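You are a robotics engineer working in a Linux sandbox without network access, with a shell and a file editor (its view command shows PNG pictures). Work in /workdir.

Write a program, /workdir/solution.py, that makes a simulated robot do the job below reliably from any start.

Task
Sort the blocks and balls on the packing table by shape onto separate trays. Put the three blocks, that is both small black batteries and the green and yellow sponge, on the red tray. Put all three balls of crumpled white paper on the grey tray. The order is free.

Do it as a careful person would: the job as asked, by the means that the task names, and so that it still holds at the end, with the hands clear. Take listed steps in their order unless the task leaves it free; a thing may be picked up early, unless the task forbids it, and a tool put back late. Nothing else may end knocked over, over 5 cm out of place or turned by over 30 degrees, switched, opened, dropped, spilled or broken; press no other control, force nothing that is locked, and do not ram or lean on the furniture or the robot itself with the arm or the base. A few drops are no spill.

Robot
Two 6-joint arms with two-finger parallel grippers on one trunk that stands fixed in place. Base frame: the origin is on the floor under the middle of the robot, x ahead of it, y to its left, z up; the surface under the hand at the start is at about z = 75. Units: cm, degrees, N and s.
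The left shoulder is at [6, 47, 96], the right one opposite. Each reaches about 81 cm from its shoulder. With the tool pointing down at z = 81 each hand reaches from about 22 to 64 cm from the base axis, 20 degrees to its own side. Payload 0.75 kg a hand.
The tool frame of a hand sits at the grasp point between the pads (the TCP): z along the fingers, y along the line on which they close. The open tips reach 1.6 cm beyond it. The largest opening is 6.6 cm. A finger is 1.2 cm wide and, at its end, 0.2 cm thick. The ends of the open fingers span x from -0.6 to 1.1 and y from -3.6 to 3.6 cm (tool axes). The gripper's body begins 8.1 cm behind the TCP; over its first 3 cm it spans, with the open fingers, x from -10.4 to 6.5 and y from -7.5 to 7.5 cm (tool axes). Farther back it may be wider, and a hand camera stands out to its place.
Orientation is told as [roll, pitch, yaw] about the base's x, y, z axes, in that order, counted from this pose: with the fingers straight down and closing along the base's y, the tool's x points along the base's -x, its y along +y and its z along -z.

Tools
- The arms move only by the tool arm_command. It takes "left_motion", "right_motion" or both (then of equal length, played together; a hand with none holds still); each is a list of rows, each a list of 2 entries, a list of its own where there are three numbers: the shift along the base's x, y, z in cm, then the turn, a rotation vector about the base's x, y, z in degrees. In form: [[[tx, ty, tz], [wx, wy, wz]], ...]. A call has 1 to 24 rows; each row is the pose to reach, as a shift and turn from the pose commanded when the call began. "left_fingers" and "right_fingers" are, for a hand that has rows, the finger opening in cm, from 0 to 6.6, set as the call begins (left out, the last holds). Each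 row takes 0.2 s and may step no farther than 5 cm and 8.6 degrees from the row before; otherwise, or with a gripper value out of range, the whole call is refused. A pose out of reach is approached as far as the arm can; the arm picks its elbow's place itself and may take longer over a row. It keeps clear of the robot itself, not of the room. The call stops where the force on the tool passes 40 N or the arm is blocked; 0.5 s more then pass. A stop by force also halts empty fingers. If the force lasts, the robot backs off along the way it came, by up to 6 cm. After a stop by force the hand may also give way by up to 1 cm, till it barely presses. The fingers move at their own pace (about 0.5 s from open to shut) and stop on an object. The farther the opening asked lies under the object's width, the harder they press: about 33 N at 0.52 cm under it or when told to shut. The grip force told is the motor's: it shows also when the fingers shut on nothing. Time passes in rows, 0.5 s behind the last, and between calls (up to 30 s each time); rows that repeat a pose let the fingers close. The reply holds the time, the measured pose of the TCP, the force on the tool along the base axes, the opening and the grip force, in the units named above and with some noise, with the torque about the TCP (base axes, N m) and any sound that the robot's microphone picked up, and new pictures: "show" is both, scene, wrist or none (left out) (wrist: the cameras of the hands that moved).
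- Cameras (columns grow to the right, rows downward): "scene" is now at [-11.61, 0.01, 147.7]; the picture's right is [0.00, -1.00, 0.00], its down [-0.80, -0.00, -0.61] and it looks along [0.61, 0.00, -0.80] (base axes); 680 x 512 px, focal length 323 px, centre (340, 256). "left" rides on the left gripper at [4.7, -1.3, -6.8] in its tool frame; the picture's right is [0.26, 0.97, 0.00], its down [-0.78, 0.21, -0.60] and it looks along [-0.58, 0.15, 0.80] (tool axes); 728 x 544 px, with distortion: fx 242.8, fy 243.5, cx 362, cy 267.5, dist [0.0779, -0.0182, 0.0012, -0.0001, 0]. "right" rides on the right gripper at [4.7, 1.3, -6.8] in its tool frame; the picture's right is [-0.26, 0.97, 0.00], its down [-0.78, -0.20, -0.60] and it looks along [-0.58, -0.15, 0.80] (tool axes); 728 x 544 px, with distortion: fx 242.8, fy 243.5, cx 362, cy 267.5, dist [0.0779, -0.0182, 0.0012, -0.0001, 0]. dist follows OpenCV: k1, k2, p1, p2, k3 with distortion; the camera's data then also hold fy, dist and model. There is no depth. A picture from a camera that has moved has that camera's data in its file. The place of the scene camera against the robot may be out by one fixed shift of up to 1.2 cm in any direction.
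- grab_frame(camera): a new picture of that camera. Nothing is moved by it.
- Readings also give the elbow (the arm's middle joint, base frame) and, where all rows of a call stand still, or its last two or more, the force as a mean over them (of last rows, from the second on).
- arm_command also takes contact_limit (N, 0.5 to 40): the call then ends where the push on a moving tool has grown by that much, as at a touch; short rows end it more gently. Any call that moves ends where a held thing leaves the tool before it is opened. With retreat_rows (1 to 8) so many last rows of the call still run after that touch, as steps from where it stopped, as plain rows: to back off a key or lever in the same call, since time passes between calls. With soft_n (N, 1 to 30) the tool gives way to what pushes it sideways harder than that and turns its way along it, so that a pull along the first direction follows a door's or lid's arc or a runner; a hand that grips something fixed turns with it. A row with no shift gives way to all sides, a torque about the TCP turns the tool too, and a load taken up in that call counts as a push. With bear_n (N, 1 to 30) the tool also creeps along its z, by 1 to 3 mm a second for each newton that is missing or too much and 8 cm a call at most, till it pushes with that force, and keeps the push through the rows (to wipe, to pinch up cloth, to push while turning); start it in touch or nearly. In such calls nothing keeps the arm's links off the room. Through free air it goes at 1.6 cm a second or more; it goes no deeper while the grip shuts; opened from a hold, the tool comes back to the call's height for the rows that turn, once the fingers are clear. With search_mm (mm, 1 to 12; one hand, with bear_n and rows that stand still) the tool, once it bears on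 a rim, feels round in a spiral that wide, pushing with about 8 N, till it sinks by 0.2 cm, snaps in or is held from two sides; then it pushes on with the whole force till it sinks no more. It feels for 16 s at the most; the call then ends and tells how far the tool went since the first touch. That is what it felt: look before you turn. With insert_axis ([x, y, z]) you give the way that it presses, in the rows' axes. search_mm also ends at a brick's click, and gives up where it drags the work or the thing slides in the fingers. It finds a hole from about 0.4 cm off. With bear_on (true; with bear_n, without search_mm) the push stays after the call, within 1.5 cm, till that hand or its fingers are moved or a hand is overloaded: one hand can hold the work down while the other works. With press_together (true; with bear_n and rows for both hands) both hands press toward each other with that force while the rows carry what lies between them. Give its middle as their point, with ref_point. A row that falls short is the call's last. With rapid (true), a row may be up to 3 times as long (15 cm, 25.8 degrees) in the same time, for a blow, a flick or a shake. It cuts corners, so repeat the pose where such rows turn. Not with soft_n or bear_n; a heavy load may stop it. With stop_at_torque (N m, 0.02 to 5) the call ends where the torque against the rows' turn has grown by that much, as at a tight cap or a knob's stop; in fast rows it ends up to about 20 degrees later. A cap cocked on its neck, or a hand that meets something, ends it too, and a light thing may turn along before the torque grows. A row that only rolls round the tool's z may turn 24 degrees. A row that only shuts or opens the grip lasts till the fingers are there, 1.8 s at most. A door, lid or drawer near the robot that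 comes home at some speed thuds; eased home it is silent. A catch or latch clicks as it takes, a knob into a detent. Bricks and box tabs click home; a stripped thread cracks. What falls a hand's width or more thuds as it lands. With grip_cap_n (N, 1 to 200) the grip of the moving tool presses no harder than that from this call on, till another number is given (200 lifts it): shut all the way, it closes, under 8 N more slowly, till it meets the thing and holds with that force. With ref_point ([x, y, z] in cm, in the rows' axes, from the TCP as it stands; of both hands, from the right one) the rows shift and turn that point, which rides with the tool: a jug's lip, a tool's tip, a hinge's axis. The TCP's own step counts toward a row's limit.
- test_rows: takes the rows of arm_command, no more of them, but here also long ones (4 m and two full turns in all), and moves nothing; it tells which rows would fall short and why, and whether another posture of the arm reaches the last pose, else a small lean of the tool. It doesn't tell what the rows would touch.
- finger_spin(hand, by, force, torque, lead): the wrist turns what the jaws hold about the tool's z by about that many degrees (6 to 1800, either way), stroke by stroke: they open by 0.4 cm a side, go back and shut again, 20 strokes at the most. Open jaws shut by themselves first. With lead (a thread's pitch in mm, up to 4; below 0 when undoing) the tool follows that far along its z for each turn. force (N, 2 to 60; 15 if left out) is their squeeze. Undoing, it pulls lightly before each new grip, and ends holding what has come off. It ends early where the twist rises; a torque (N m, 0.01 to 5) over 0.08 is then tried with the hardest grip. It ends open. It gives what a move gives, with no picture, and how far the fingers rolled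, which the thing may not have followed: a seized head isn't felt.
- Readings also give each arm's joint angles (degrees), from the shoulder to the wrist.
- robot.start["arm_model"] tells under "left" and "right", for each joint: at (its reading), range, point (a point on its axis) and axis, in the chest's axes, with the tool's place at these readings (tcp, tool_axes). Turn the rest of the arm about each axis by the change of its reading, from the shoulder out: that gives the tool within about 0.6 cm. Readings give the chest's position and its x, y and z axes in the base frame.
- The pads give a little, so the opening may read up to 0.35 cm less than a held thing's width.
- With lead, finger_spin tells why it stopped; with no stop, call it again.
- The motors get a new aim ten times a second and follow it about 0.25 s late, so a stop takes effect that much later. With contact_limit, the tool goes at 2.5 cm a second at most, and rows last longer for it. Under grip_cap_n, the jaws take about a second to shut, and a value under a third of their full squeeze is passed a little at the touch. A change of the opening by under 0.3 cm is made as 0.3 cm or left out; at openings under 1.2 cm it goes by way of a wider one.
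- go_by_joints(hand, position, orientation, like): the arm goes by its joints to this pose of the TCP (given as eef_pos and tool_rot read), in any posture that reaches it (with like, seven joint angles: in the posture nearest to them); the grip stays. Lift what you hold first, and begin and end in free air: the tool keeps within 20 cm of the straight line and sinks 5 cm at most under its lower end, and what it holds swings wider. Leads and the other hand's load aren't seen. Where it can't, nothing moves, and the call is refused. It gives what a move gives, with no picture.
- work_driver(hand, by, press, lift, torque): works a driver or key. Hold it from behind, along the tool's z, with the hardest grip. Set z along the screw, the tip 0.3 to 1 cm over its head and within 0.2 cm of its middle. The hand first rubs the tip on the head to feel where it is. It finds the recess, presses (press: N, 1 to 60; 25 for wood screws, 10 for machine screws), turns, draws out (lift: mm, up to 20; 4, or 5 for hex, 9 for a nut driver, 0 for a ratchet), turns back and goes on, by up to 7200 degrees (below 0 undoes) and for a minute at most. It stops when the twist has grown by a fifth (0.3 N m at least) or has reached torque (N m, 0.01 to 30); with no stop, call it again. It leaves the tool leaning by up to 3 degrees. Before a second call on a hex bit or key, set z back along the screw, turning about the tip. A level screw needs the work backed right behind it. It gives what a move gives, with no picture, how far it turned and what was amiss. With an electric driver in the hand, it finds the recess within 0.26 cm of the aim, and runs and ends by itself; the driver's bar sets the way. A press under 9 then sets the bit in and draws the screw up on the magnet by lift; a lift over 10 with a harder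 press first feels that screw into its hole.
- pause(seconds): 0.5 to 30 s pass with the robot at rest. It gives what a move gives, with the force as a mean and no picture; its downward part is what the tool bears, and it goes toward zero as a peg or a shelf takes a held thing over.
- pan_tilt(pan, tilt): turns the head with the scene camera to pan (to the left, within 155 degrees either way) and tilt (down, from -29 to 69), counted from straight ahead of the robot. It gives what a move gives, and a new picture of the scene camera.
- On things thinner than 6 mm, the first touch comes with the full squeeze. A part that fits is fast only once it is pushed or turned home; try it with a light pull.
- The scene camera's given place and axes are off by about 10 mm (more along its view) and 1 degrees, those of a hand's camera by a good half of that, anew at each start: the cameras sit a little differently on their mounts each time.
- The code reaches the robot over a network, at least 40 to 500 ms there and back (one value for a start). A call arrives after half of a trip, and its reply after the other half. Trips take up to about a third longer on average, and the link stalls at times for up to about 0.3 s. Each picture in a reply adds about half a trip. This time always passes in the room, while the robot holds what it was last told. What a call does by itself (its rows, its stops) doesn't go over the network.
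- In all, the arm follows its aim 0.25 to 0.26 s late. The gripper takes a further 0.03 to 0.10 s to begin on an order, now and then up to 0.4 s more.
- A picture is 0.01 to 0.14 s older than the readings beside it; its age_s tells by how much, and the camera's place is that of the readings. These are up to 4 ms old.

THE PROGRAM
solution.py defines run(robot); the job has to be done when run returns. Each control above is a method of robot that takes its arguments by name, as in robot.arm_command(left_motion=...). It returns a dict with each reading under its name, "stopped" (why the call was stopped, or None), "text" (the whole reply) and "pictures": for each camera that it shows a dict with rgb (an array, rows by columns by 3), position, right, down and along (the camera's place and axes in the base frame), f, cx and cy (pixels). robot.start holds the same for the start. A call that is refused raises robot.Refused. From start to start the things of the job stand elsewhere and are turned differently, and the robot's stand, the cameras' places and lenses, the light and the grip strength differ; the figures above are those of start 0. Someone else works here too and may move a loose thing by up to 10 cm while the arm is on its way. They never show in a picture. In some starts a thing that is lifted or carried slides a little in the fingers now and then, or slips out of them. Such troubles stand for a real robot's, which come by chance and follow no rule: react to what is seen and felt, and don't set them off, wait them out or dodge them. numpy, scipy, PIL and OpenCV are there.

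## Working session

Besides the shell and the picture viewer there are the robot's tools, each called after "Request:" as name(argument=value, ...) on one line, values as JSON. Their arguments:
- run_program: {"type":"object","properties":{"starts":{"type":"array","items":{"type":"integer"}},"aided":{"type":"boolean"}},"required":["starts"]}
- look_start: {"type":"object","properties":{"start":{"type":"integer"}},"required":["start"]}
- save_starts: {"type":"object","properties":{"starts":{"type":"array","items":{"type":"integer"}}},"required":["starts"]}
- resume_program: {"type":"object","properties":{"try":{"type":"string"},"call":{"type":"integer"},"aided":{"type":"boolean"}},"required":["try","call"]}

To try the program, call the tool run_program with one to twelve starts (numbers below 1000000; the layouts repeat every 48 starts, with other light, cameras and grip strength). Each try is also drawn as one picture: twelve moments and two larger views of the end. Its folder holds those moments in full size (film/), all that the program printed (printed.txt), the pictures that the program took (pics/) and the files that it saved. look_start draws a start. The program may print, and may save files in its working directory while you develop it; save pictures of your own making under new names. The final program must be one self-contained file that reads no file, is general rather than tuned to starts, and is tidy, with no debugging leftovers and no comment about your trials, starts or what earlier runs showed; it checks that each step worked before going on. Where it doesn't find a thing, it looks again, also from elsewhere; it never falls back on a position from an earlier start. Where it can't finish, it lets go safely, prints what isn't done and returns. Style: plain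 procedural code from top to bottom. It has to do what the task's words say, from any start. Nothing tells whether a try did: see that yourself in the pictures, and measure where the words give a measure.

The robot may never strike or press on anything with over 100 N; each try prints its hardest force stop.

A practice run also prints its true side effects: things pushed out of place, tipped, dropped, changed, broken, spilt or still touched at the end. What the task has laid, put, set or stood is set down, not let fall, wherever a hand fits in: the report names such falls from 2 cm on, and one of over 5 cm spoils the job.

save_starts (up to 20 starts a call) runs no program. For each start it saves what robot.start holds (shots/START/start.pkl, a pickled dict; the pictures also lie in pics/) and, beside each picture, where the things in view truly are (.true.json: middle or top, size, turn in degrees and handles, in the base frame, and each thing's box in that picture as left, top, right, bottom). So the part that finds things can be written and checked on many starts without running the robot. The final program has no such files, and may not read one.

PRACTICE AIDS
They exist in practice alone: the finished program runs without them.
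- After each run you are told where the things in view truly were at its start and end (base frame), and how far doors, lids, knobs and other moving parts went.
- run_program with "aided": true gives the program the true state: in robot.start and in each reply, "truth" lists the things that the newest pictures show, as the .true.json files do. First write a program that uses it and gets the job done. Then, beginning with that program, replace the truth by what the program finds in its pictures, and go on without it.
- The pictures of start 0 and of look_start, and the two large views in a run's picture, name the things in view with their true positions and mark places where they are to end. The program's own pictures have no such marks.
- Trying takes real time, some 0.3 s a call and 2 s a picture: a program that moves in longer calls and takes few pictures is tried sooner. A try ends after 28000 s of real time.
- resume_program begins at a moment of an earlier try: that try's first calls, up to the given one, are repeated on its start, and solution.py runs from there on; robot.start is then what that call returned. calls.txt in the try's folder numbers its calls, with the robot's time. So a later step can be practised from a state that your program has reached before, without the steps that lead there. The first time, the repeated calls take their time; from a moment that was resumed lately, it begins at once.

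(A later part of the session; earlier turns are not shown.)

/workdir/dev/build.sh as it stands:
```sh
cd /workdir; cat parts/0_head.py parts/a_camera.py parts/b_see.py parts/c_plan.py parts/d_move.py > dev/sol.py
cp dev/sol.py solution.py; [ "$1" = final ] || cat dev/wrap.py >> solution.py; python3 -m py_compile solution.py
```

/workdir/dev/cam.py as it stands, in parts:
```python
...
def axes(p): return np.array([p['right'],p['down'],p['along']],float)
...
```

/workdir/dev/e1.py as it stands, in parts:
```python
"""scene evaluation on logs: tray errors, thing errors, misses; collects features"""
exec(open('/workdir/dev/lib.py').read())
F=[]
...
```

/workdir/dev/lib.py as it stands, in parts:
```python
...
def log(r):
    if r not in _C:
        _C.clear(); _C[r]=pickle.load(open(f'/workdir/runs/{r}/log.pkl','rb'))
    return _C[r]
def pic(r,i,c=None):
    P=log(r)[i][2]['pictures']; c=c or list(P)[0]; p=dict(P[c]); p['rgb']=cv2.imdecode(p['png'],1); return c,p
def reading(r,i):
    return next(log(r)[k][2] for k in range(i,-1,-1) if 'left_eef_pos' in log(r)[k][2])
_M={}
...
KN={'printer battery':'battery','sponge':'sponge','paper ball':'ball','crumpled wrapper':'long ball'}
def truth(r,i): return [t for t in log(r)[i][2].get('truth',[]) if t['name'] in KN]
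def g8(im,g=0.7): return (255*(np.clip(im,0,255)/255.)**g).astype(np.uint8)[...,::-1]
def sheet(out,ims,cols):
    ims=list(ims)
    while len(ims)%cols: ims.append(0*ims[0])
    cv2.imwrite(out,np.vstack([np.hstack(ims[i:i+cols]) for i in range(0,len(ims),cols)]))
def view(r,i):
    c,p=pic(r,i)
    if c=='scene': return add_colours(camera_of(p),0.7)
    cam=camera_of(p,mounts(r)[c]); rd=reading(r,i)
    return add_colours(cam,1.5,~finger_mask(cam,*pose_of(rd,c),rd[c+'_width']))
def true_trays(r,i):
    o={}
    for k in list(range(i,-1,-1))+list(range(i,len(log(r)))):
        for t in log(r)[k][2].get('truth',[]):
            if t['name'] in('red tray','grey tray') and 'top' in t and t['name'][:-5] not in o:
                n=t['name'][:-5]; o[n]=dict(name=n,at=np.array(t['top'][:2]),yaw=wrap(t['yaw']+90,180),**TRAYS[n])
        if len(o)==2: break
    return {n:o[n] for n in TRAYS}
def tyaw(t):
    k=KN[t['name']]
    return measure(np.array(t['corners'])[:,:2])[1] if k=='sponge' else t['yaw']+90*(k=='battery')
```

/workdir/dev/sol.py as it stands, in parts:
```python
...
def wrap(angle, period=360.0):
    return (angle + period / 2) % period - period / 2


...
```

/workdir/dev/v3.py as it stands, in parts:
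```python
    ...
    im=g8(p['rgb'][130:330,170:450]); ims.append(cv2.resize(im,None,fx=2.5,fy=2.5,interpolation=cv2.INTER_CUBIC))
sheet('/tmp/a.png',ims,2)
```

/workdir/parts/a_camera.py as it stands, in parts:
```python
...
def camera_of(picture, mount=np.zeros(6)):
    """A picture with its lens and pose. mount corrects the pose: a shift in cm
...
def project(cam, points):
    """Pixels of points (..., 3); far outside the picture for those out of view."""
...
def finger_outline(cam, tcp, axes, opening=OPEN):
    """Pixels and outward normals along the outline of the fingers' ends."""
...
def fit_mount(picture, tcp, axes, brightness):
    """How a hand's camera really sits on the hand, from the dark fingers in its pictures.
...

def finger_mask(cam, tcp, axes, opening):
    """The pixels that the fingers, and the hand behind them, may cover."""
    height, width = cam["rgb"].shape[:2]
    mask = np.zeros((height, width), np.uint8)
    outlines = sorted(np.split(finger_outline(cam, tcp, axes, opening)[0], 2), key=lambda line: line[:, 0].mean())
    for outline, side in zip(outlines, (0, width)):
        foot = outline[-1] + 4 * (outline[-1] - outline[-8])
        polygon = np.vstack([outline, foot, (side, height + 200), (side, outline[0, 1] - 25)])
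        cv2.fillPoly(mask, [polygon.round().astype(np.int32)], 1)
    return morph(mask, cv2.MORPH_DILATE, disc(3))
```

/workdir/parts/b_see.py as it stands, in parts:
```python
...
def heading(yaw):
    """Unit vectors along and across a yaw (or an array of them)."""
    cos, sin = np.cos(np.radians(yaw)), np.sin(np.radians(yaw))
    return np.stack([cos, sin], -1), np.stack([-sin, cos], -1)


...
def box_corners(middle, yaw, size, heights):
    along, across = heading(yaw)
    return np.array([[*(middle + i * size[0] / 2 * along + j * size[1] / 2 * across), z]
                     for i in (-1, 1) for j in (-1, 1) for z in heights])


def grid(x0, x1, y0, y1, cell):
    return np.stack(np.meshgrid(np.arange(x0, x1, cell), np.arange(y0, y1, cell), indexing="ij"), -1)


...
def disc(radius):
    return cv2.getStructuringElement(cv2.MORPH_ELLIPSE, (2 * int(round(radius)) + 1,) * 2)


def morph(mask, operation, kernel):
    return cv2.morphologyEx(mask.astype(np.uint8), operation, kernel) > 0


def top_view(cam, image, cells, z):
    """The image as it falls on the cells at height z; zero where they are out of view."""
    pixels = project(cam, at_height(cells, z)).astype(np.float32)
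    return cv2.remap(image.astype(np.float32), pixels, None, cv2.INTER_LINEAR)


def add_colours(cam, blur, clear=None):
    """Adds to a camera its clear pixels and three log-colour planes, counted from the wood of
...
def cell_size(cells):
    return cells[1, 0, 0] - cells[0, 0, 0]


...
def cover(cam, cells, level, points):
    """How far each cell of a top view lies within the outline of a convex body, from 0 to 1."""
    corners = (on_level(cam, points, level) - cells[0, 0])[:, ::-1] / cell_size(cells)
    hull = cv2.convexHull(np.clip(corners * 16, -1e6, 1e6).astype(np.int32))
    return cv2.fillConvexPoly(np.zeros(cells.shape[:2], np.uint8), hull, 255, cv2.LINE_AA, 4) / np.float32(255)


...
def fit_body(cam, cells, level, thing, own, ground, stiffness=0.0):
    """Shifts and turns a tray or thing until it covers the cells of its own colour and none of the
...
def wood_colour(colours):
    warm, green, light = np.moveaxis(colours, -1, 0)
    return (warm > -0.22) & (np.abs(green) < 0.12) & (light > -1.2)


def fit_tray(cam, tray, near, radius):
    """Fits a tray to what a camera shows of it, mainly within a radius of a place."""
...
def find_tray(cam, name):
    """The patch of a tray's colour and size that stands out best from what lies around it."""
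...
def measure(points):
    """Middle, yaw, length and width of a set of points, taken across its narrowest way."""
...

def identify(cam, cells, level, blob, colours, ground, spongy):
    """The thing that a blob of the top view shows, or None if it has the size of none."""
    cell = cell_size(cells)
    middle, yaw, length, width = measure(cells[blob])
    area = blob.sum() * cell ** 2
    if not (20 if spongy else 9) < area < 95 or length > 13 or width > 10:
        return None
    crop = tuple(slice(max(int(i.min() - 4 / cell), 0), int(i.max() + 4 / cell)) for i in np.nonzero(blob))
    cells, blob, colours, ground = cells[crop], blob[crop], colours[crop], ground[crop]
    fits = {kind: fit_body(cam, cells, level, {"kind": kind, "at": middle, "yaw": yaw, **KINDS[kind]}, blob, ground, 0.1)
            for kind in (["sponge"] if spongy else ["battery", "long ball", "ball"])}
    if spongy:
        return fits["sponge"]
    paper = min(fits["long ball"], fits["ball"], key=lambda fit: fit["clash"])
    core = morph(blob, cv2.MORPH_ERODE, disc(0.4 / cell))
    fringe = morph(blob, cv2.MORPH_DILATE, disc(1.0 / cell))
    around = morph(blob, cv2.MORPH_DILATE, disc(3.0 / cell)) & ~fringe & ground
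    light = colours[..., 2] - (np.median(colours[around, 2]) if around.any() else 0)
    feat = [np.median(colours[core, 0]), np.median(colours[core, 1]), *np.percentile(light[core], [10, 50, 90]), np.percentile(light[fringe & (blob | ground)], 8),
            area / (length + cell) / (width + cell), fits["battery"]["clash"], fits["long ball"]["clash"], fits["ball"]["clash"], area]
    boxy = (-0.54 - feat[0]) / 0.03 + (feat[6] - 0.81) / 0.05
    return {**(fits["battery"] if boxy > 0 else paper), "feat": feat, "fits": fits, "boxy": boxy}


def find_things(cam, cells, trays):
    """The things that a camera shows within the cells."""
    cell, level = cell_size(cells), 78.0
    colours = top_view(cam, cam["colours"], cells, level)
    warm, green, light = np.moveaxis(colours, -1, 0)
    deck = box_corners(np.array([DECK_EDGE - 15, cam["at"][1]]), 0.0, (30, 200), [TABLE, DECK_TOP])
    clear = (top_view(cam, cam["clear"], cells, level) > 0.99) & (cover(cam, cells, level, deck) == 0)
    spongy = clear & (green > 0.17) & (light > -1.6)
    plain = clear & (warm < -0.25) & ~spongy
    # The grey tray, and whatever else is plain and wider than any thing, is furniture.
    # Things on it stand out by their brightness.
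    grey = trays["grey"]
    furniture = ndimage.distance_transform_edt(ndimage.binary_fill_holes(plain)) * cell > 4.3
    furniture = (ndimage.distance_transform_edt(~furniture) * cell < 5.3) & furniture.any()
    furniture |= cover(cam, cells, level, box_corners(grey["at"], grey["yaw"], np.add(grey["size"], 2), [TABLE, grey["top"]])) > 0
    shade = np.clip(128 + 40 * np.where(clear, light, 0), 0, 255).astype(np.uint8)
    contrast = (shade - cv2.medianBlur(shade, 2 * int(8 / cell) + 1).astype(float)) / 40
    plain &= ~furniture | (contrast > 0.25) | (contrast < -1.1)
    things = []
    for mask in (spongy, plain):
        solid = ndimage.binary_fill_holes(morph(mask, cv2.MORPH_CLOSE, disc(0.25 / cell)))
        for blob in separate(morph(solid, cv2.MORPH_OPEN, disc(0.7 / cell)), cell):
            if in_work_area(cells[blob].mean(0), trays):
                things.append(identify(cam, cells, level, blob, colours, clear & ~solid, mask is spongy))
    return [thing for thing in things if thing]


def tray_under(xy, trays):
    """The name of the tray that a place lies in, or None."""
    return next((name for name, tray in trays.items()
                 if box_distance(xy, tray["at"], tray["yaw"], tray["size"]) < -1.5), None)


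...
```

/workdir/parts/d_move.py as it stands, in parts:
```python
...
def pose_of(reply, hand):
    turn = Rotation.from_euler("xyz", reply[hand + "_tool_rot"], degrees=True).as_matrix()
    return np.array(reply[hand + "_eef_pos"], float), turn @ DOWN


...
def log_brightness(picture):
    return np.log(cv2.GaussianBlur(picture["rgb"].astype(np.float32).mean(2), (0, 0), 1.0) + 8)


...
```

```bash
cd /workdir; cat > dev/v4.py <<'EOF'
"""v4.py run:idx[@x,y] ... top views with found things"""
exec(open('/workdir/dev/lib.py').read())
ims=[]
_sep=separate; B=[]
def separate(mask,cell):
    B.append(mask); return _sep(mask,cell)
for a in sys.argv[2:]:
    a,_,at=a.partition('@'); r,i=a.split(':'); i=int(i); cam=view(r,i); c=pic(r,i)[0]; B.clear()
    if c=='scene': trays={n:find_tray(cam,n) for n in TRAYS}; cells=grid(20,78,-25,55,0.25); z=2
    else:
        trays=true_trays(r,i); x,y=eval(at) if at else reading(r,i)[c+'_eef_pos'][:2]; cells=grid(x-18,x+18,y-18,y+18,0.1); z=1
    th=find_things(cam,cells,trays); cell=cell_size(cells)
    im=cv2.resize(g8(top_view(cam,cam['rgb'],cells,78.0)),None,fx=z,fy=z).copy()
    for m,col in zip(B,[(0,255,0),(255,0,255)]):
        cv2.drawContours(im,cv2.findContours(cv2.resize(m.astype(np.uint8),None,fx=z,fy=z),cv2.RETR_LIST,cv2.CHAIN_APPROX_NONE)[0],-1,col,1)
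    def box(at,yaw,size,col):
        p=((box_corners(at,yaw,size,[0])[[0,1,3,2],:2]-cells[0,0])[:,::-1]/cell*z).round().astype(np.int32); cv2.polylines(im,[p],True,col,1)
    for t in trays.values(): box(t['at'],t['yaw'],t['size'],(255,255,0))
    for t in th: box(t['at'],t['yaw'],t['size'],{'battery':(0,0,255),'sponge':(0,255,255)}.get(t['kind'],(255,100,0)))
    im=im[::-1,::-1].copy(); cv2.putText(im,a,(3,12),0,0.4,(0,255,255),1); ims.append(im)
sheet('/tmp/a.png',ims,int(sys.argv[1]))
EOF
python3 dev/v4.py 2 008_start2:56 008_start6:4 008_start4:214 008_start5:249
```

```text
(no output)
```

View /tmp/a.png

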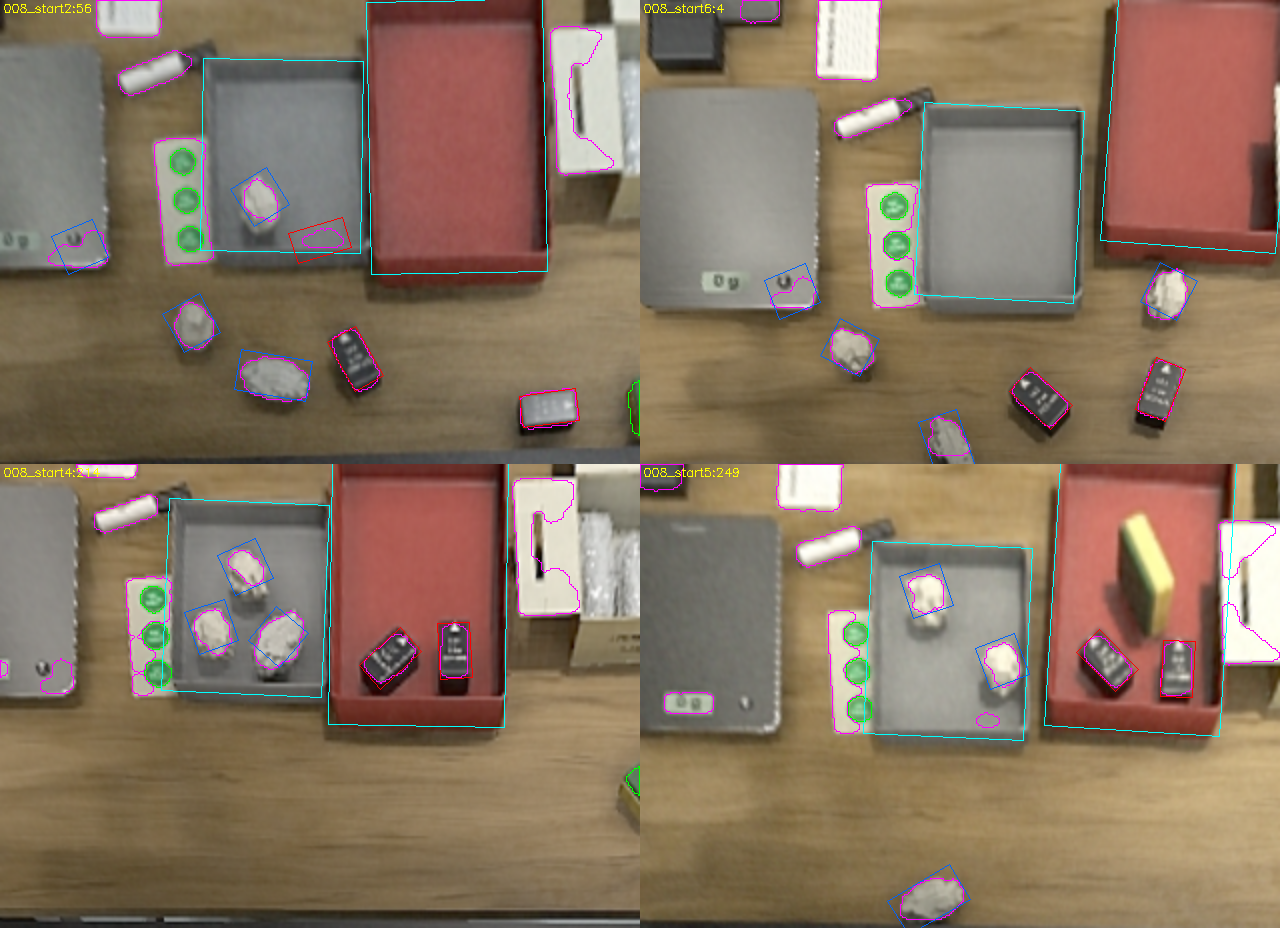

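```bash
cd /workdir; cat > /tmp/y.py <<'EOF'
exec(open('/workdir/dev/lib.py').read())
for r,i in [('008_start2',223),('008_start4',248),('008_start5',249),('008_start6',218),('008_start6',4),('008_start4',4)]:
    cam=view(r,i); t=[t for t in truth(r,i) if t['name']=='sponge'][0]; u,v=project(cam,t['centre']).astype(int)
    C=cam['colours'][v-25:v+25,u-25:u+25].reshape(-1,3)
    y=C[(C[:,1]>0.03)&(C[:,0]>0.05)]
    g=C[(C[:,1]>0.15)&(C[:,0]<0.0)]
    cells=grid(24,40,-45,45,0.25); W=top_view(cam,cam['colours'],cells,75.).reshape(-1,3); W=W[wood_colour(W)]
    print(r,i,'yellow',len(y),np.percentile(y,[10,50,90],axis=0).T.round(2).tolist(),'\n   green',len(g),np.percentile(g,[10,50,90],axis=0).T.round(2).tolist() if len(g) else '','\n   wood',np.percentile(W,[0.5,99.5],axis=0).T.round(2).tolist())
EOF
python3 /tmp/y.py
```

```text
008_start2 223 yellow 675 [[0.14, 0.24, 0.34], [0.07, 0.19, 0.22], [-0.82, 0.47, 0.53]] 
   green 13 [[-0.24, -0.14, -0.04], [0.25, 0.28, 0.39], [-2.73, -1.39, -0.94]] 
   wood [[-0.14, 0.25], [-0.04, 0.09], [-0.56, 0.41]]
008_start4 248 yellow 259 [[0.08, 0.18, 0.35], [0.05, 0.16, 0.21], [-0.87, 0.26, 0.82]] 
   green 47 [[-0.47, -0.3, -0.03], [0.17, 0.25, 0.29], [-0.91, -0.13, 0.28]] 
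   wood [[-0.13, 0.24], [-0.04, 0.08], [-0.57, 0.35]]
008_start5 249 yellow 81 [[0.09, 0.19, 0.4], [0.06, 0.11, 0.18], [-1.19, -0.07, 0.29]] 
   green 86 [[-0.25, -0.15, -0.07], [0.15, 0.19, 0.25], [-0.99, -0.1, 0.76]] 
   wood [[-0.13, 0.22], [-0.04, 0.08], [-0.59, 0.35]]
008_start6 218 yellow 503 [[0.09, 0.28, 0.69], [0.04, 0.16, 0.25], [-0.65, -0.05, 0.82]] 
   green 7 [[-0.06, -0.02, -0.0], [0.15, 0.15, 0.16], [0.6, 0.73, 0.82]] 
   wood [[-0.14, 0.22], [-0.04, 0.07], [-0.59, 0.35]]
008_start6 4 yellow 223 [[0.12, 0.31, 1.14], [0.08, 0.2, 0.48], [-1.0, -0.83, -0.49]] 
   green 675 [[-0.71, -0.69, -0.41], [0.25, 0.32, 0.36], [-0.47, -0.27, -0.19]] 
   wood [[-0.18, 0.24], [-0.05, 0.08], [-1.03, 0.41]]
008_start4 4 yellow 152 [[0.08, 0.17, 0.47], [0.06, 0.12, 0.25], [-0.36, -0.18, 0.19]] 
   green 560 [[-0.71, -0.68, -0.38], [0.22, 0.3, 0.33], [-0.17, -0.08, -0.03]] 
   wood [[-0.17, 0.25], [-0.05, 0.1], [-0.83, 0.35]]
```

```bash
cd /workdir; python3 - <<'EOF'
s=open('parts/b_see.py').read()
old=s[s.index("    shade = np.clip(128"):s.index("    things = []\n    for mask in (spongy, plain):")]
new='''    shade = np.clip(128 + 40 * np.where(clear, light, 0), 0, 255).astype(np.uint8)
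    base = np.maximum(cv2.medianBlur(shade, 2 * int(8 / cell) + 1), ndimage.grey_opening(shade, int(7 / cell)))
    contrast = (shade - base.astype(float)) / 40
    plain &= ~furniture | (contrast > 0.18) | (contrast < -1.2)
'''
s=s.replace(old,new).replace("spongy = clear & (green > 0.17)","spongy = clear & (green > 0.13)")
open('parts/b_see.py','w').write(s)
EOF
python3 dev/e1.py 008_start2 008_start4 008_start5 008_start6
cat > dev/e2.py <<'EOF'
"""wrist evaluation on logs: things near the open hand"""
exec(open('/workdir/dev/lib.py').read())
F=[]
for r in sys.argv[1:]:
    ii=[k for k,(n,_,d) in enumerate(log(r)) if n=='grab_frame' and 'scene' not in d['pictures'] and reading(r,k)[list(d['pictures'])[0]+'_width']>6.5]
    for i in ii:
        cam=view(r,i); c=pic(r,i)[0]; T=true_trays(r,i); tcp,ax=pose_of(reading(r,i),c); aim=(tcp+ax[:,2]*(tcp[2]-77.5)/-ax[2,2])[:2]
        t0=time.time(); th=find_things(cam,grid(aim[0]-18,aim[0]+18,aim[1]-18,aim[1]+18,0.1),T); dt=time.time()-t0
        o=[]; used=set()
        for t in truth(r,i):
            p=np.array(t['centre'][:2]); m=min(th,key=lambda a:np.linalg.norm(a['at']-p),default=None); k=KN[t['name']]; d=np.linalg.norm(p-aim)
            if m is None or np.linalg.norm(m['at']-p)>3.5:
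                if d<10: o.append(f"MISS {k}{p.round()} d{d:.0f}")
                continue
            used.add(id(m))
            if 'feat' in m and d<12: F.append((r,i,k,tray_under(p,T),m['feat']))
            if d<12 and m['kind']!=k: o.append(f"{k}{p.round()}->{m['kind']} d{d:.0f}")
            f=m.get('fits',{}).get(k,m); e=f['at']-p; ey=0 if k=='ball' else wrap(f['yaw']-tyaw(t),180)
            if d<5: o.append(f"{k[:3]} {e@ax[:2,0]:.2f},{e@ax[:2,1]:.2f},{ey:.0f}")
        o+=[f"EXTRA {m['kind']}{m['at'].round()} d{np.linalg.norm(m['at']-aim):.0f}" for m in th if id(m) not in used and np.linalg.norm(m['at']-aim)<14]
        if o: print(f'{i}{c[0]} z{tcp[2]:.0f}',*o,end=' | ')
    print(r,f'{dt:.1f}s')
pickle.dump(F,open('/tmp/F_wrist.pkl','wb'))
EOF
python3 dev/e2.py 008_start2 008_start4 008_start5 008_start6
```

```text
008_start2 5 red [0.8 2.8] 1.1 grey [0.4 3.1] -0.6 things-trays [ 0.3 -1.4] [0.4 0.2] 0.8s
    5 EXTRA ball[47. 45.] EXTRA ball[47. 49.]
    159 EXTRA ball[49. 13.]
    192 sponge[46. -9.] e[ 3. -1.] y0 EXTRA long ball[47. 47.]
    223 MISS sponge[ 51. -13.  80.] EXTRA battery[47. 15.]
008_start4 4 red [-2.3  2.2] -1.0 grey [-2.1  2.3] -1.9 things-trays [ 1.8 -0.3] [0.2 0.5] 0.6s
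    4 long ball[46. 25.] e[ 2. -1.] y-10 ball[44. 46.] e[ 2. -1.] y0
    54 ball[58. 26.] e[ 2. -1.] y0
    92 ball[66. 22.] e[ 2. -1.] y0
    214 long ball[57. 19.] e[ 2. -1.] y0
    248 MISS battery[54. -7. 77.] MISS sponge[55. -6. 82.]
008_start5 4 red [-2.7 -0.8] -1.1 grey [-1.5 -1.2] -3.5 things-trays [1.3 0.2] [0.4 0.6] 0.7s
    111 ball[62. 21.] e[ 2. -1.] y0
    249 sponge[64. -7.] e[ 2. -0.] y20
    281 sponge[64. -7.] e[ 3. -0.] y20
008_start6 4 red [-0.6 -1.8] -1.4 grey [-0.4 -1.5] -3.1 things-trays [-0.1 -0.3] [0.2 0.2] 0.7s
    4 EXTRA ball[42. 36.]
    218 MISS battery[63. -9. 77.] MISS sponge[64. -9. 82.]
9l z87 EXTRA battery[53. 10.] d9 | 25l z88 bal 0.08,-0.99,0 | 27l z82 bal 0.31,-1.03,0 | 60l z88 long ball[30. 19.]->ball d11 bal -0.03,-0.55,0 | 62l z82 bal 0.05,-0.46,0 | 93l z88 lon -0.66,0.21,1 | 95l z82 lon -0.57,0.06,1 | 128r z88 bat 0.50,-0.31,-5 | 130r z81 bat 0.47,-0.24,-5 | 162r z88 spo -0.25,0.01,-5 | 164r z81 spo 0.02,0.02,-4 | 196r z88 bat -0.01,-0.03,-4 | 198r z81 bat 0.06,-0.09,-5 | 008_start2 0.1s
6l z93 EXTRA battery[58. 18.] d13 | 8l z86 battery[41.  8.]->long ball d7 | 23l z88 bal 0.22,0.59,0 | 25l z82 bal 0.38,0.45,0 EXTRA battery[22. -4.] d10 | 58l z88 bal 0.38,0.11,0 | 63l z89 bal 0.47,0.08,0 EXTRA long ball[52. 53.] d12 | 65l z83 bal 0.33,0.01,0 EXTRA ball[51. 52.] d9 | 96l z88 lon 0.36,-0.08,-1 EXTRA long ball[56. 19.] d8 | 101l z89 long ball[46. 25.]->battery d0 lon -0.34,0.23,3 ball[58. 26.]->battery d11 EXTRA battery[56. 20.] d10 | 106l z88 bat -0.33,-0.03,1 | 108l z81 bat -0.12,-0.06,2 | 143r z87 bat -0.02,-0.05,2 EXTRA battery[ 23. -18.] d13 | 145r z81 bat 0.09,-0.02,1 EXTRA long ball[ 23. -19.] d11 | 175l z88 lon 0.32,-0.24,2 | 180l z89 lon 0.38,-0.07,-2 EXTRA long ball[56. 20.] d11 | 183l z82 lon 0.41,-0.05,-3 ball[58. 26.]->long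 ball d11 | 218r z87 spo 0.02,-0.31,3 | 220r z81 spo 0.21,-0.16,2 | 008_start4 0.1s
23l z88 lon 0.19,1.20,2 | 28l z88 bal -0.39,0.85,0 | 32l z89 bal 0.49,0.63,0 | 35l z82 bal 0.31,0.21,0 | 65l z89 lon 0.55,1.24,3 | 72r z87 bat 0.35,0.01,1 | 77l z88 bal 0.26,0.66,0 | 79l z82 bal 0.38,0.08,0 | 115l z88 lon 0.63,1.13,7 | 120r z89 bat 0.37,0.02,1 | 125r z88 bat 0.38,0.16,1 EXTRA long ball[26. -6.] d11 | 127r z81 bat 0.42,0.05,-0 EXTRA long ball[25. -4.] d9 | 159l z88 lon 0.50,1.22,3 | 164l z88 lon 0.27,1.24,2 | 166l z82 lon 0.18,0.41,-2 | 171r z88 bat -0.18,-0.16,-1 | 173r z81 bat 0.10,-0.17,-2 | 203l z89 lon 0.45,1.30,1 | 208l z89 lon 0.33,1.28,2 | 214r z87 spo 0.98,-0.41,-0 | 220r z87 spo 1.05,-0.47,-2 | 223r z81 spo 1.42,-0.41,-4 | 252l z89 lon 0.67,1.13,7 | 257l z89 lon 0.20,1.23,2 | 259l z82 lon 0.28,0.70,0 | 285l z88 lon 0.46,1.23,2 | 290l z89 lon 0.38,1.18,7 | 296l z89 lon 0.64,1.18,5 | 301l z88 lon 0.27,1.24,2 | 303l z82 lon 0.29,0.66,-0 | 311l z88 lon 0.10,1.09,3 | 316l z88 lon 0.39,1.16,6 | 318l z82 lon 0.27,0.63,0 | 343l z88 lon 0.51,1.24,2 | 348l z88 lon 0.25,1.18,3 | 350l z82 lon 0.25,0.67,-1 | 008_start5 0.1s
23l z88 bal 0.07,-0.24,0 | 25l z82 bal 0.19,0.01,0 | 58l z88 long ball[23. 18.]->battery d2 lon 0.11,-0.27,4 | 63r z88 bat 0.86,0.00,-5 long ball[23. 18.]->battery d12 | 66r z81 bat 0.98,-0.58,-6 EXTRA battery[41.  8.] d14 | 97l z88 long ball[23. 18.]->battery d1 lon 0.14,-0.28,3 | 102l z87 bal 0.14,0.05,0 | 104l z82 bal 0.27,0.09,0 | 138l z88 long ball[23. 18.]->battery d2 lon 0.16,-0.28,3 | 144r z87 bat 1.04,-1.04,-4 | 151r z88 bat 1.56,-1.35,-6 | 153r z81 bat 1.28,-1.13,-6 | 186l z88 long ball[23. 18.]->battery d1 lon 0.16,-0.27,3 | 191r z87 spo -0.78,-0.85,-8 | 193r z81 spo 0.28,-0.38,-12 | 222l z88 long ball[23. 18.]->battery d2 lon 0.18,-0.28,1 | 228l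 z88 lon -0.44,0.03,4 | 233l z88 lon -0.43,0.03,4 | 240l z88 long ball[23. 18.]->battery d2 lon 0.15,-0.29,4 | 245l z88 lon -0.44,0.04,3 | 250l z88 lon -0.41,0.02,3 | 257l z88 long ball[23. 18.]->battery d2 lon 0.10,-0.30,4 | 262l z88 lon -0.42,0.06,4 | 267l z88 lon -0.46,0.02,3 | 274l z88 long ball[23. 18.]->battery d2 lon 0.26,-0.32,0 | 280l z88 lon -0.53,0.02,3 | 285l z88 lon -0.40,0.04,5 | 287l z82 lon -0.35,-0.15,2 | 318l z88 lon 0.14,-0.02,4 | 321l z82 lon 0.18,0.05,7 | 008_start6 0.1s
```

```bash
cd /workdir; cat > dev/e3.py <<'EOF'
"""features on the 48 start shots (scene and wrist)"""
exec(open('/workdir/dev/lib.py').read())
F=[]
for s in range(48):
    st=pickle.load(open(f'shots/{s}/start.pkl','rb')); TT=json.load(open(f'shots/{s}/pics/000_scene.true.json'))['things']
    T={t['name'][:-5]:dict(name=t['name'][:-5],at=np.array(t['top'][:2]),yaw=wrap(t['yaw']+90,180),**TRAYS[t['name'][:-5]]) for t in TT if 'top' in t and 'tray' in t['name']}
    T={n:T[n] for n in TRAYS}
    for c,p in st['pictures'].items():
        tr=[t for t in json.load(open(f'shots/{s}/pics/000_{c}.true.json'))['things'] if t['name'] in KN]
        if c=='scene':
            cam=add_colours(camera_of(p),0.7); g=find_tray(cam,'grey'); sh=g['at']-T['grey']['at'] if g and np.linalg.norm(g['at']-T['grey']['at'])<5 else np.zeros(2)
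            cam['at'][:2]-=sh; th=find_things(cam,grid(12,90,-66,66,0.25),T); aim=None
        else:
            tcp,ax=pose_of(st,c); cam=camera_of(p,fit_mount(p,tcp,ax,log_brightness(p))[0]); add_colours(cam,1.0,~finger_mask(cam,tcp,ax,6.6)); aim=tcp[:2]
            th=find_things(cam,grid(aim[0]-22,aim[0]+22,aim[1]-22,aim[1]+22,0.15),T)
        for t in tr:
            q=np.array(t['centre'][:2]); m=min(th,key=lambda a:np.linalg.norm(a['at']-q),default=None)
            if m is not None and np.linalg.norm(m['at']-q)<2.5 and 'feat' in m and KN[t['name']]!='sponge' and (aim is None or np.linalg.norm(q-aim)<14):
                F.append((f'shot{s}',c,KN[t['name']],None,m['feat']))
pickle.dump(F,open('/tmp/F_shots.pkl','wb')); print(len(F))
EOF
time python3 dev/e3.py
cat > /tmp/c.py <<'EOF'
import pickle,numpy as np
np.set_printoptions(suppress=True,linewidth=200,precision=2)
S={n:pickle.load(open(f'/tmp/F_{n}.pkl','rb')) for n in('scene','wrist','shots')}
S['shotsw']=[f for f in S['shots'] if f[1]!='scene']; S['shots']=[f for f in S['shots'] if f[1]=='scene']
names='warm green l10 l50 l90 fr8 fill cbat clong cball area'.split()
for n,F in S.items():
    for k in('battery','long ball','ball'):
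        X=np.array([f[4] for f in F if f[2]==k and f[3] is None])
        print(n,k,len(X),*[f'{a}:{np.percentile(X[:,i],3):.2f}/{np.median(X[:,i]):.2f}/{np.percentile(X[:,i],97):.2f}' for i,a in enumerate(names) if a in('warm','green','l10','l50','fr8','fill','area')])
EOF
python3 /tmp/c.py
```

```text
344
scene battery 38 warm:-0.63/-0.61/-0.60 green:-0.11/-0.10/-0.09 l10:-1.25/-0.63/0.28 l50:-0.60/-0.17/0.47 fr8:-1.92/-1.53/-1.09 fill:0.83/0.86/0.88 area:26.16/29.50/34.10
scene long ball 32 warm:-0.54/-0.53/-0.52 green:-0.08/-0.07/-0.07 l10:0.17/0.28/0.64 l50:0.47/0.57/0.87 fr8:-0.66/-0.41/-0.18 fill:0.66/0.73/0.79 area:19.12/32.94/38.53
scene ball 21 warm:-0.49/-0.47/-0.43 green:-0.08/-0.07/-0.05 l10:0.03/0.35/0.53 l50:0.50/0.74/0.90 fr8:-0.70/-0.49/-0.19 fill:0.72/0.76/0.81 area:20.73/22.50/25.40
wrist battery 27 warm:-0.82/-0.77/-0.60 green:-0.14/-0.12/-0.09 l10:-2.20/-1.21/0.02 l50:-1.52/-0.69/0.33 fr8:-2.14/-1.56/-0.93 fill:0.64/0.90/0.93 area:15.01/27.23/31.75
wrist long ball 52 warm:-0.64/-0.55/-0.51 green:-0.10/-0.08/-0.06 l10:-0.86/-0.38/0.65 l50:-0.25/0.41/0.96 fr8:-2.65/-1.49/-0.41 fill:0.67/0.74/0.77 area:24.76/29.24/34.30
wrist ball 21 warm:-0.53/-0.48/-0.45 green:-0.08/-0.07/-0.06 l10:-0.30/-0.01/0.49 l50:0.19/0.52/0.81 fr8:-1.31/-0.93/-0.24 fill:0.66/0.75/0.81 area:16.00/17.83/24.47
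shots battery 88 warm:-0.67/-0.61/-0.58 green:-0.11/-0.10/-0.08 l10:-1.70/-0.67/0.38 l50:-0.81/-0.25/0.65 fr8:-2.54/-1.50/-0.79 fill:0.65/0.85/0.89 area:18.97/30.28/38.03
shots long ball 43 warm:-0.56/-0.53/-0.50 green:-0.09/-0.08/-0.06 l10:-0.08/0.37/0.66 l50:0.23/0.69/0.90 fr8:-1.09/-0.49/-0.18 fill:0.70/0.74/0.79 area:24.89/35.75/41.13
shots ball 86 warm:-0.51/-0.46/-0.41 green:-0.08/-0.07/-0.05 l10:-0.17/0.34/0.77 l50:0.43/0.69/0.96 fr8:-1.12/-0.48/-0.21 fill:0.69/0.75/0.81 area:16.02/21.84/24.97
shotsw battery 55 warm:-0.71/-0.65/-0.59 green:-0.12/-0.10/-0.09 l10:-1.36/-0.60/0.16 l50:-0.77/-0.27/0.72 fr8:-1.99/-1.35/-0.81 fill:0.70/0.90/0.93 area:15.09/27.45/36.24
shotsw long ball 33 warm:-0.58/-0.56/-0.51 green:-0.09/-0.08/-0.06 l10:-0.02/0.39/0.62 l50:0.44/0.69/0.80 fr8:-1.03/-0.50/-0.23 fill:0.74/0.75/0.78 area:18.18/30.92/35.69
shotsw ball 39 warm:-0.53/-0.48/-0.44 green:-0.08/-0.06/-0.06 l10:-0.02/0.49/0.69 l50:0.37/0.73/0.97 fr8:-1.72/-0.62/-0.23 fill:0.73/0.77/0.80 area:15.17/19.26/21.27
real	4m41.009s
user	4m50.379s
sys	0m0.602s
```

```bash
cd /workdir; cat >> /tmp/c.py <<'EOF'
import itertools
from scipy.optimize import minimize
F=[f for v in S.values() for f in v if f[2]!='sponge' and f[4][10]>13]
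X=np.array([f[4] for f in F]); y=np.array([1 if f[2]=='battery' else -1 for f in F])
X=np.c_[X,(X[:,7]-np.minimum(X[:,8],X[:,9]))/X[:,10]]; names.append('dclash')
Z=(X-X.mean(0))/X.std(0); R=[]
for k in(2,3,4):
  R=[]
  for c in itertools.combinations([0,1,2,3,4,5,6,11],k):
    f=lambda w:np.logaddexp(0,-y*(Z[:,c]@w[:-1]+w[-1])).sum()+0.1*(w[:-1]**2).sum()
    o=minimize(f,np.zeros(k+1)); m=y*(Z[:,c]@o.x[:-1]+o.x[-1]); w=o.x[:-1]/X.std(0)[list(c)]
    R.append((round(o.fun,1),[names[i] for i in c],(m<0).sum(),np.sort(m)[:4],w,o.x[-1]-w@X.mean(0)[list(c)]))
  for r in sorted(R,key=lambda r:r[0])[:3]: print(*r)
EOF
python3 /tmp/c.py | tail -9
```

```text
27.4 ['green', 'l50'] 9 [-2.28 -2.16 -1.56 -1.17] [-308.36   -8.33] -25.480845322435144
32.0 ['green', 'l90'] 10 [-3.11 -2.79 -1.71 -1.13] [-325.35  -10.38] -23.724960875865964
46.3 ['green', 'l10'] 17 [-3.11 -2.78 -2.39 -2.19] [-260.14   -4.63] -24.1453997674186
14.7 ['green', 'l50', 'dclash'] 2 [-2.18 -0.11  0.07  0.19] [-246.7    -7.95  -21.54] -20.888573440457535
19.2 ['green', 'l90', 'dclash'] 6 [-3.78 -0.59 -0.43 -0.4 ] [-271.09   -9.57  -20.02] -20.051711393387308
20.7 ['green', 'l10', 'dclash'] 6 [-1.67 -1.51 -0.83 -0.55] [-228.81   -5.88  -25.28] -22.96832509144276
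13.9 ['green', 'l50', 'fr8', 'dclash'] 3 [-1.42 -0.25 -0.17  0.2 ] [-257.85   -7.75   -0.91  -20.74] -23.32899336748983
14.2 ['green', 'l10', 'l50', 'dclash'] 3 [-1.86 -0.24 -0.17  0.06] [-249.09   -1.42   -6.74  -22.84] -21.801037651088773
14.4 ['green', 'l50', 'fill', 'dclash'] 3 [-2.37 -0.25 -0.01  0.29] [-240.51   -7.49    4.49  -20.51] -23.890336392014994
```

```bash
cd /workdir; cat >> /tmp/c.py <<'EOF'
print('----')
src=np.array([n for n,v in S.items() for f in v if f[2]!='sponge' and f[4][10]>13])
for c in ([1,3,11],[0,3,11],[0,1,3,11],[0,3,6,11]):
    f=lambda w:np.logaddexp(0,-y*(Z[:,c]@w[:-1]+w[-1])).sum()+0.3*(w[:-1]**2).sum()
    o=minimize(f,np.zeros(len(c)+1)); m=y*(Z[:,c]@o.x[:-1]+o.x[-1]); w=o.x[:-1]/X.std(0)[list(c)]
    print([names[i] for i in c],w,o.x[-1]-w@X.mean(0)[list(c)],{n:np.sort(m[src==n])[:4] for n in S})
    if c==[1,3,11]:
        for i in np.argsort(m)[:8]: print('  ',F[i][:4],X[i],m[i].round(1))
P=[f for f in F if f[2]!='battery']; XP=np.array([f[4] for f in P]); yl=np.array([f[2]=='long ball' for f in P]); d=XP[:,9]-XP[:,8]
print('long',np.percentile(d[yl],[0,2,5,50]),'ball',np.percentile(d[~yl],[50,95,98,100]))
EOF
python3 /tmp/c.py | sed -n '/----/,$p'
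```

```text
----
['green', 'l50', 'dclash'] [-199.92   -6.07  -16.57] -17.05693257435973 {'scene': array([2.14, 2.41, 2.72, 2.88]), 'wrist': array([-1.8 , -0.29,  0.16,  1.12]), 'shots': array([0.23, 0.51, 0.57, 0.86]), 'shotsw': array([0.07, 0.6 , 1.54, 2.37])}
   ('008_start4', 101, 'ball', 'grey') [-0.6  -0.11  0.46  0.71  0.76 -0.48  0.81  0.99  2.87  2.68 15.54 -0.11] -1.8
   ('008_start6', 63, 'long ball', None) [-0.67 -0.11  0.56  1.    1.17 -1.27  0.71  2.56  3.97  6.84 31.59 -0.04] -0.3
   ('shot35', 'left', 'battery', None) [-0.61 -0.1  -0.25  0.13  0.36 -1.5   0.85  7.32  9.48  5.16 20.    0.11] 0.1
   ('008_start4', 101, 'long ball', None) [-0.65 -0.11  0.51  0.79  0.93 -0.51  0.77  6.32  5.41 10.95 30.87  0.03] 0.2
   ('shot43', 'scene', 'battery', None) [-0.62 -0.1   0.39  0.67  0.77 -0.91  0.66  2.91  3.92  6.07 23.69 -0.04] 0.2
   ('shot31', 'scene', 'battery', None) [-0.57 -0.06 -1.47 -0.84 -0.28 -1.66  0.87  5.47  5.46  5.99 23.44  0.  ] 0.5
   ('shot31', 'scene', 'battery', None) [-0.58 -0.1   0.57  0.73  0.86 -2.25  0.87  3.9   9.75 11.76 31.56 -0.19] 0.6
   ('shot17', 'left', 'battery', None) [-0.65 -0.12  0.28  1.13  1.4  -1.42  0.74  5.3   7.15 15.   36.23 -0.05] 0.6
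['warm', 'l50', 'dclash'] [-55.9   -4.51 -19.76] -32.04286023475718 {'scene': array([0.64, 0.77, 0.89, 1.03]), 'wrist': array([-1.94, -0.7 , -0.4 ,  0.38]), 'shots': array([-0.72,  0.62,  0.65,  0.73]), 'shotsw': array([-2.49, -0.91,  0.47,  1.31])}
['warm', 'green', 'l50', 'dclash'] [ -12.18 -173.4    -5.91  -16.97] -21.876249613302004 {'scene': array([2.24, 2.27, 2.67, 2.79]), 'wrist': array([-1.67, -0.84, -0.17,  0.92]), 'shots': array([0.39, 0.49, 0.59, 0.86]), 'shotsw': array([-0.01,  0.81,  1.68,  2.21])}
['warm', 'l50', 'fill', 'dclash'] [-51.04  -3.9    9.41 -17.65] -36.6196042414333 {'scene': array([1.23, 1.5 , 1.52, 1.75]), 'wrist': array([-1.3 , -1.03, -0.39,  0.53]), 'shots': array([-1.91, -1.13, -0.49,  0.44]), 'shotsw': array([-3.16, -0.11,  0.23,  1.4 ])}
long [-0.93  0.77  0.81  4.67] ball [-9.69 -3.52 -0.49  0.48]
```

```bash
cd /workdir; python3 - <<'EOF'
s=open('parts/b_see.py').read()
old=s[s.index("def identify("):s.index("def find_things(")]
new='''def identify(cam, cells, level, blob, colours, ground, kinds, known):
    """Which of the kinds a blob of the top view shows, and where it lies; None if it has no thing's size.
    Shape and colour decide, and so does what is known to lie there, as far as that was sure."""
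    cell = cell_size(cells)
    middle, yaw, length, width = measure(cells[blob])
    area = blob.sum() * cell ** 2
    if not (20 if "sponge" in kinds else 10) < area < 100 or length > 14 or width > 11:
        return None
    crop = tuple(slice(max(int(i.min() - 4 / cell), 0), int(i.max() + 4 / cell)) for i in np.nonzero(blob))
    cells, blob, colours, ground = cells[crop], blob[crop], colours[crop], ground[crop]
    core = morph(blob, cv2.MORPH_ERODE, disc(0.4 / cell))
    around = morph(blob, cv2.MORPH_DILATE, disc(3 / cell)) & ~morph(blob, cv2.MORPH_DILATE, disc(1 / cell)) & ground
    _, green, light = np.median(colours[core], 0)
    blackness = -200 * (green + 0.085) - 6 * (light - (np.median(colours[around, 2]) if around.any() else 0))
    fits = [fit_body(cam, cells, level, {"kind": kind, "at": middle, "yaw": yaw, **KINDS[kind]}, blob, ground, 0.1)
            for kind in kinds]
    scores = np.array([blackness * (fit["kind"] == "battery") - 16.5 * fit["clash"] / area
                       + sum(old["sure"] for old in known
                             if old["kind"] == fit["kind"] and np.linalg.norm(old["at"] - middle) < 3.5)
                       for fit in fits])
    ranked = np.sort(np.r_[scores, scores.max() - 4])
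    return {**fits[scores.argmax()], "sure": ranked[-1] - ranked[-2]}


'''
s=s.replace(old,new)
s=s.replace("def find_things(cam, cells, trays):","def find_things(cam, cells, trays, known=()):")
s=s.replace("    for mask in (spongy, plain):\n","    for mask, kinds in ((spongy, [\"sponge\"]), (plain, [\"battery\", \"long ball\", \"ball\"])):\n")
s=s.replace("clear & ~solid, mask is spongy))","clear & ~solid, kinds, known))")
open('parts/b_see.py','w').write(s)
s=open('parts/a_camera.py').read()
old=s[s.index("\ndef finger_mask("):]
new='''

def hand_mask(cam, tcp, axes, opening, held=None):
    """The pixels that the fingers, the hand behind them and a thing held in them may cover."""
    height, width = cam["rgb"].shape[:2]
    mask = np.zeros((height, width), np.uint8)
    outlines = sorted(np.split(finger_outline(cam, tcp, axes, opening)[0], 2), key=lambda line: line[:, 0].mean())
    for outline, side in zip(outlines, (0, width)):
        foot = outline[-1] + 4 * (outline[-1] - outline[-8])
        polygon = np.vstack([outline, foot, (side, height + 200), (side, outline[0, 1] - 25)])
        cv2.fillPoly(mask, [polygon.round().astype(np.int32)], 1)
    if held:
        length, breadth = held["size"]
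        box = list(itertools.product((-length / 2 - 0.6, 2.5), (-breadth / 2, breadth / 2), (GRIP_HEIGHT - held["top"], 2.5)))
        outline = project(cam, tcp + box @ axes.T)
        outline = np.vstack([outline, outline + [0, height]])
        cv2.fillConvexPoly(mask, cv2.convexHull(outline.astype(np.int32)), 1)
    return morph(mask, cv2.MORPH_DILATE, disc(3))
'''
s=s.replace(old,new)
open('parts/a_camera.py','w').write(s)
s=open('dev/lib.py').read()
s=s.replace("def view(r,i):","def view(r,i,held=None):").replace("~finger_mask(cam,*pose_of(rd,c),rd[c+'_width']))","~hand_mask(cam,*pose_of(rd,c),rd[c+'_width'],held))")
open('dev/lib.py','w').write(s)
EOF
cat > dev/e4.py <<'EOF'
"""tray fits with a held thing"""
exec(open('/workdir/dev/lib.py').read())
ims=[]
for r in sys.argv[1:]:
    L=open(f'runs/{r}/trace.txt').read().split('\n'); o=[]
    for j,l in enumerate(L):
        if l.startswith('LOOK stage'):
            idx=[int(L[k-1].split()[0][1:]) for k in range(j,len(L)) if L[k].startswith('LOOK')][:3]
            c=pic(r,idx[0])[0]; put=np.array(reading(r,idx[2])[c+'_eef_pos']); T=true_trays(r,idx[0])
            t=min(truth(r,idx[2]),key=lambda t:np.linalg.norm(np.array(t['centre'])-put)); k=KN[t['name']]; tr=T[KINDS[k]['tray']]
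            o=[f"{r[-1]} {c[0]} {k[:3]} put{put[:2].round()} true-read {(np.array(t['centre'])-put)[:2].round(1)}"]
            for i in idx[:2]:
                cam=view(r,i,KINDS[k]); E=[]
                for d in ([1.5,-1.5,2],[-1.5,1.5,-2]):
                    f=fit_tray(cam,{**tr,'at':tr['at']+d[:2],'yaw':tr['yaw']+d[2]},put[:2],12.)
                    loc=np.array(heading(f['yaw']))@(put[:2]-f['at']); E.append(tr['at']+loc@np.array(heading(tr['yaw']))-put[:2])
                o.append(f"| {E[0].round(1)} {E[1].round(1)} y{f['yaw']-tr['yaw']:.1f} c{f['covered']:.0f}/{f['clash']:.0f}")
                if i==idx[0]:
                    im=g8(cam['rgb']*(0.4+0.6*cam['clear'][...,None])).copy(); q=box_corners(f['at'],f['yaw'],f['size'],[f['top']])[[0,1,3,2,0]]
                    for a,b in zip(q,q[1:]):
                        for p in project(cam,np.linspace(a,b,40)): cv2.circle(im,tuple(p.astype(int).tolist()),2,(255,255,0),-1)
                    ims.append(cv2.resize(im,None,fx=0.4,fy=0.4,interpolation=cv2.INTER_AREA))
            print(*o)
sheet('/tmp/a.png',ims[:20],5)
EOF
python3 dev/e4.py 008_start2 008_start4 008_start5 008_start6
```

```text
2 l bal put[52. 20.] true-read [-0.   0.5] | [-0.5 -5.1] [-0.4 -5.1] y1.3 c59/8 | [-0.6 -2.4] [-0.5 -2.5] y-5.4 c107/21
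2 l bal put[61. 19.] true-read [-0.7  0.4] | [-0.8  1.5] [ 1.3 -2.6] y-4.5 c3/3 | [-3.6 -0.9] [ 0.7 -0.7] y-25.7 c137/8
2 l lon put[54. 11.] true-read [-0.3  0.6] | [ 0.3 -2.6] [ 1.3 -2.4] y-4.4 c42/5 | [-0.7 -0. ] [ 2.3 -0.6] y-7.4 c138/1
2 r bat put[49. -1.] true-read [0.5 0.8] | [1.1 1.5] [ 1.4 -1.8] y-2.0 c101/0 | [-0.3 -0.3] [-0.4 -0.5] y1.8 c147/2
2 r spo put[ 45. -10.] true-read [1.4 0.2] | [-0.5  1.8] [ 0.7 -2.4] y-4.1 c8/0 | [0.  0.2] [ 0.5 -2.5] y-3.6 c26/0
2 r bat put[56. -7.] true-read [0.7 0.6] | [0.1 0.9] [0.8 0.8] y-2.4 c25/1 | [-1.5 -0.4] [ 1.8 -0.5] y-4.2 c103/2
4 l bal put[58. 27.] true-read [ 0.  -0.5] | [-0.2 -6.4] [-0.  -6.4] y2.6 c43/3 | [-0.3 -2.8] [-0.3 -2.9] y-2.9 c102/31
4 l bal put[65. 22.] true-read [ 0.  -0.2] | [ 2.8 -3.5] [ 2.9 -3.6] y-7.8 c27/4 | [ 1.  -0.4] [ 1.4 -0.5] y-4.6 c115/6
4 l bat put[55.  5.] true-read [ 0.4 -0.8] | [ 0.1 -0.9] [ 1.3 -1.8] y-2.1 c39/0 | [-0.4 -1.4] [-0.1 -1.5] y1.1 c149/2
4 r bat put[54. -4.] true-read [1.4 0.2] | [ 0.3 -0.3] [ 1.6 -1.5] y-1.2 c50/0 | [-0.7  0.1] [1.4 0.1] y1.7 c97/2
4 l lon put[57. 18.] true-read [-0.1 -0. ] | [ 1.2 -5. ] [ 1.7 -5. ] y-6.3 c47/2 | [-0.2 -1.4] [-0.1 -1.4] y-5.0 c143/7
4 r spo put[54. -4.] true-read [ 1.3 -0.1] | [0.5 0.3] [ 1.7 -1.8] y-2.0 c41/0 | [-0.9  0.2] [1.3 0.1] y1.6 c67/1
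5 l bal put[54. 11.] true-read [ 0.5 -0.3] | [-0.4  1.4] [ 0.1 -1.6] y-1.8 c142/0 | [-0.6 -1.3] [-0.5 -2.2] y-2.6 c124/1
5 l bal put[63. 19.] true-read [-0.3  0.6] | [-0.2 -4.9] [-0.  -4.8] y-2.8 c14/2 | [-1.5 -0.6] [ 0.6 -0.7] y-5.0 c111/12
5 r bat put[ 53. -11.] true-read [0.6 0.2] | [0.6 0.7] [ 1.7 -1.8] y-2.0 c30/0 | [-0. -0.] [ 0.2 -0.2] y2.1 c117/2
5 r bat put[54. -3.] true-read [0.4 0.8] | [0.5 1.6] [1.6 0.1] y0.4 c75/0 | [-0.3 -0.1] [ 0.1 -1.4] y-2.7 c132/1
5 r spo put[62. -9.] true-read [1.8 1.5] | [-0.1  0.5] [ 1.  -0.1] y1.6 c13/1 | [-1.6  0.3] [ 1.7 -0.2] y-2.0 c135/1
6 l bal put[55. 15.] true-read [-0.2  0.1] | [-0.  -6.6] [ 0.2 -6.5] y3.8 c21/2 | [-2.2 -1. ] [ 1.1 -1. ] y-8.9 c111/14
6 r bat put[55. -6.] true-read [0.4 1. ] | [2.1 1. ] [ 2.  -1.4] y-2.0 c45/0 | [-0. -1.] [ 1.3 -1.8] y-2.0 c150/0
6 l bal put[48.  7.] true-read [-0.8  0.7] | [ 1.4 -0.9] [ 1.4 -1.4] y-1.8 c89/2 | [-0.2 -0.5] [-0.  -0.7] y-1.8 c131/2
6 r bat put[ 64. -12.] true-read [1.5 1.7] | [0.3 1.9] [2.5 0. ] y1.7 c6/0 | [-1.8 -0.5] [ 1.6 -0.8] y-4.5 c171/2
6 r spo put[ 64. -11.] true-read [1. 1.] | [-1.   1.8] [2.4 0.1] y1.8 c3/0 | [-1.9 -0.3] [ 1.6 -0.6] y-4.1 c119/3
6 l lon put[46. 16.] true-read [-0.3  0.2] | [-0.4 -5.6] [-0.3 -5.6] y5.7 c34/9 | [-0.1 -4.9] [-0.  -4.9] y3.2 c87/12
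```

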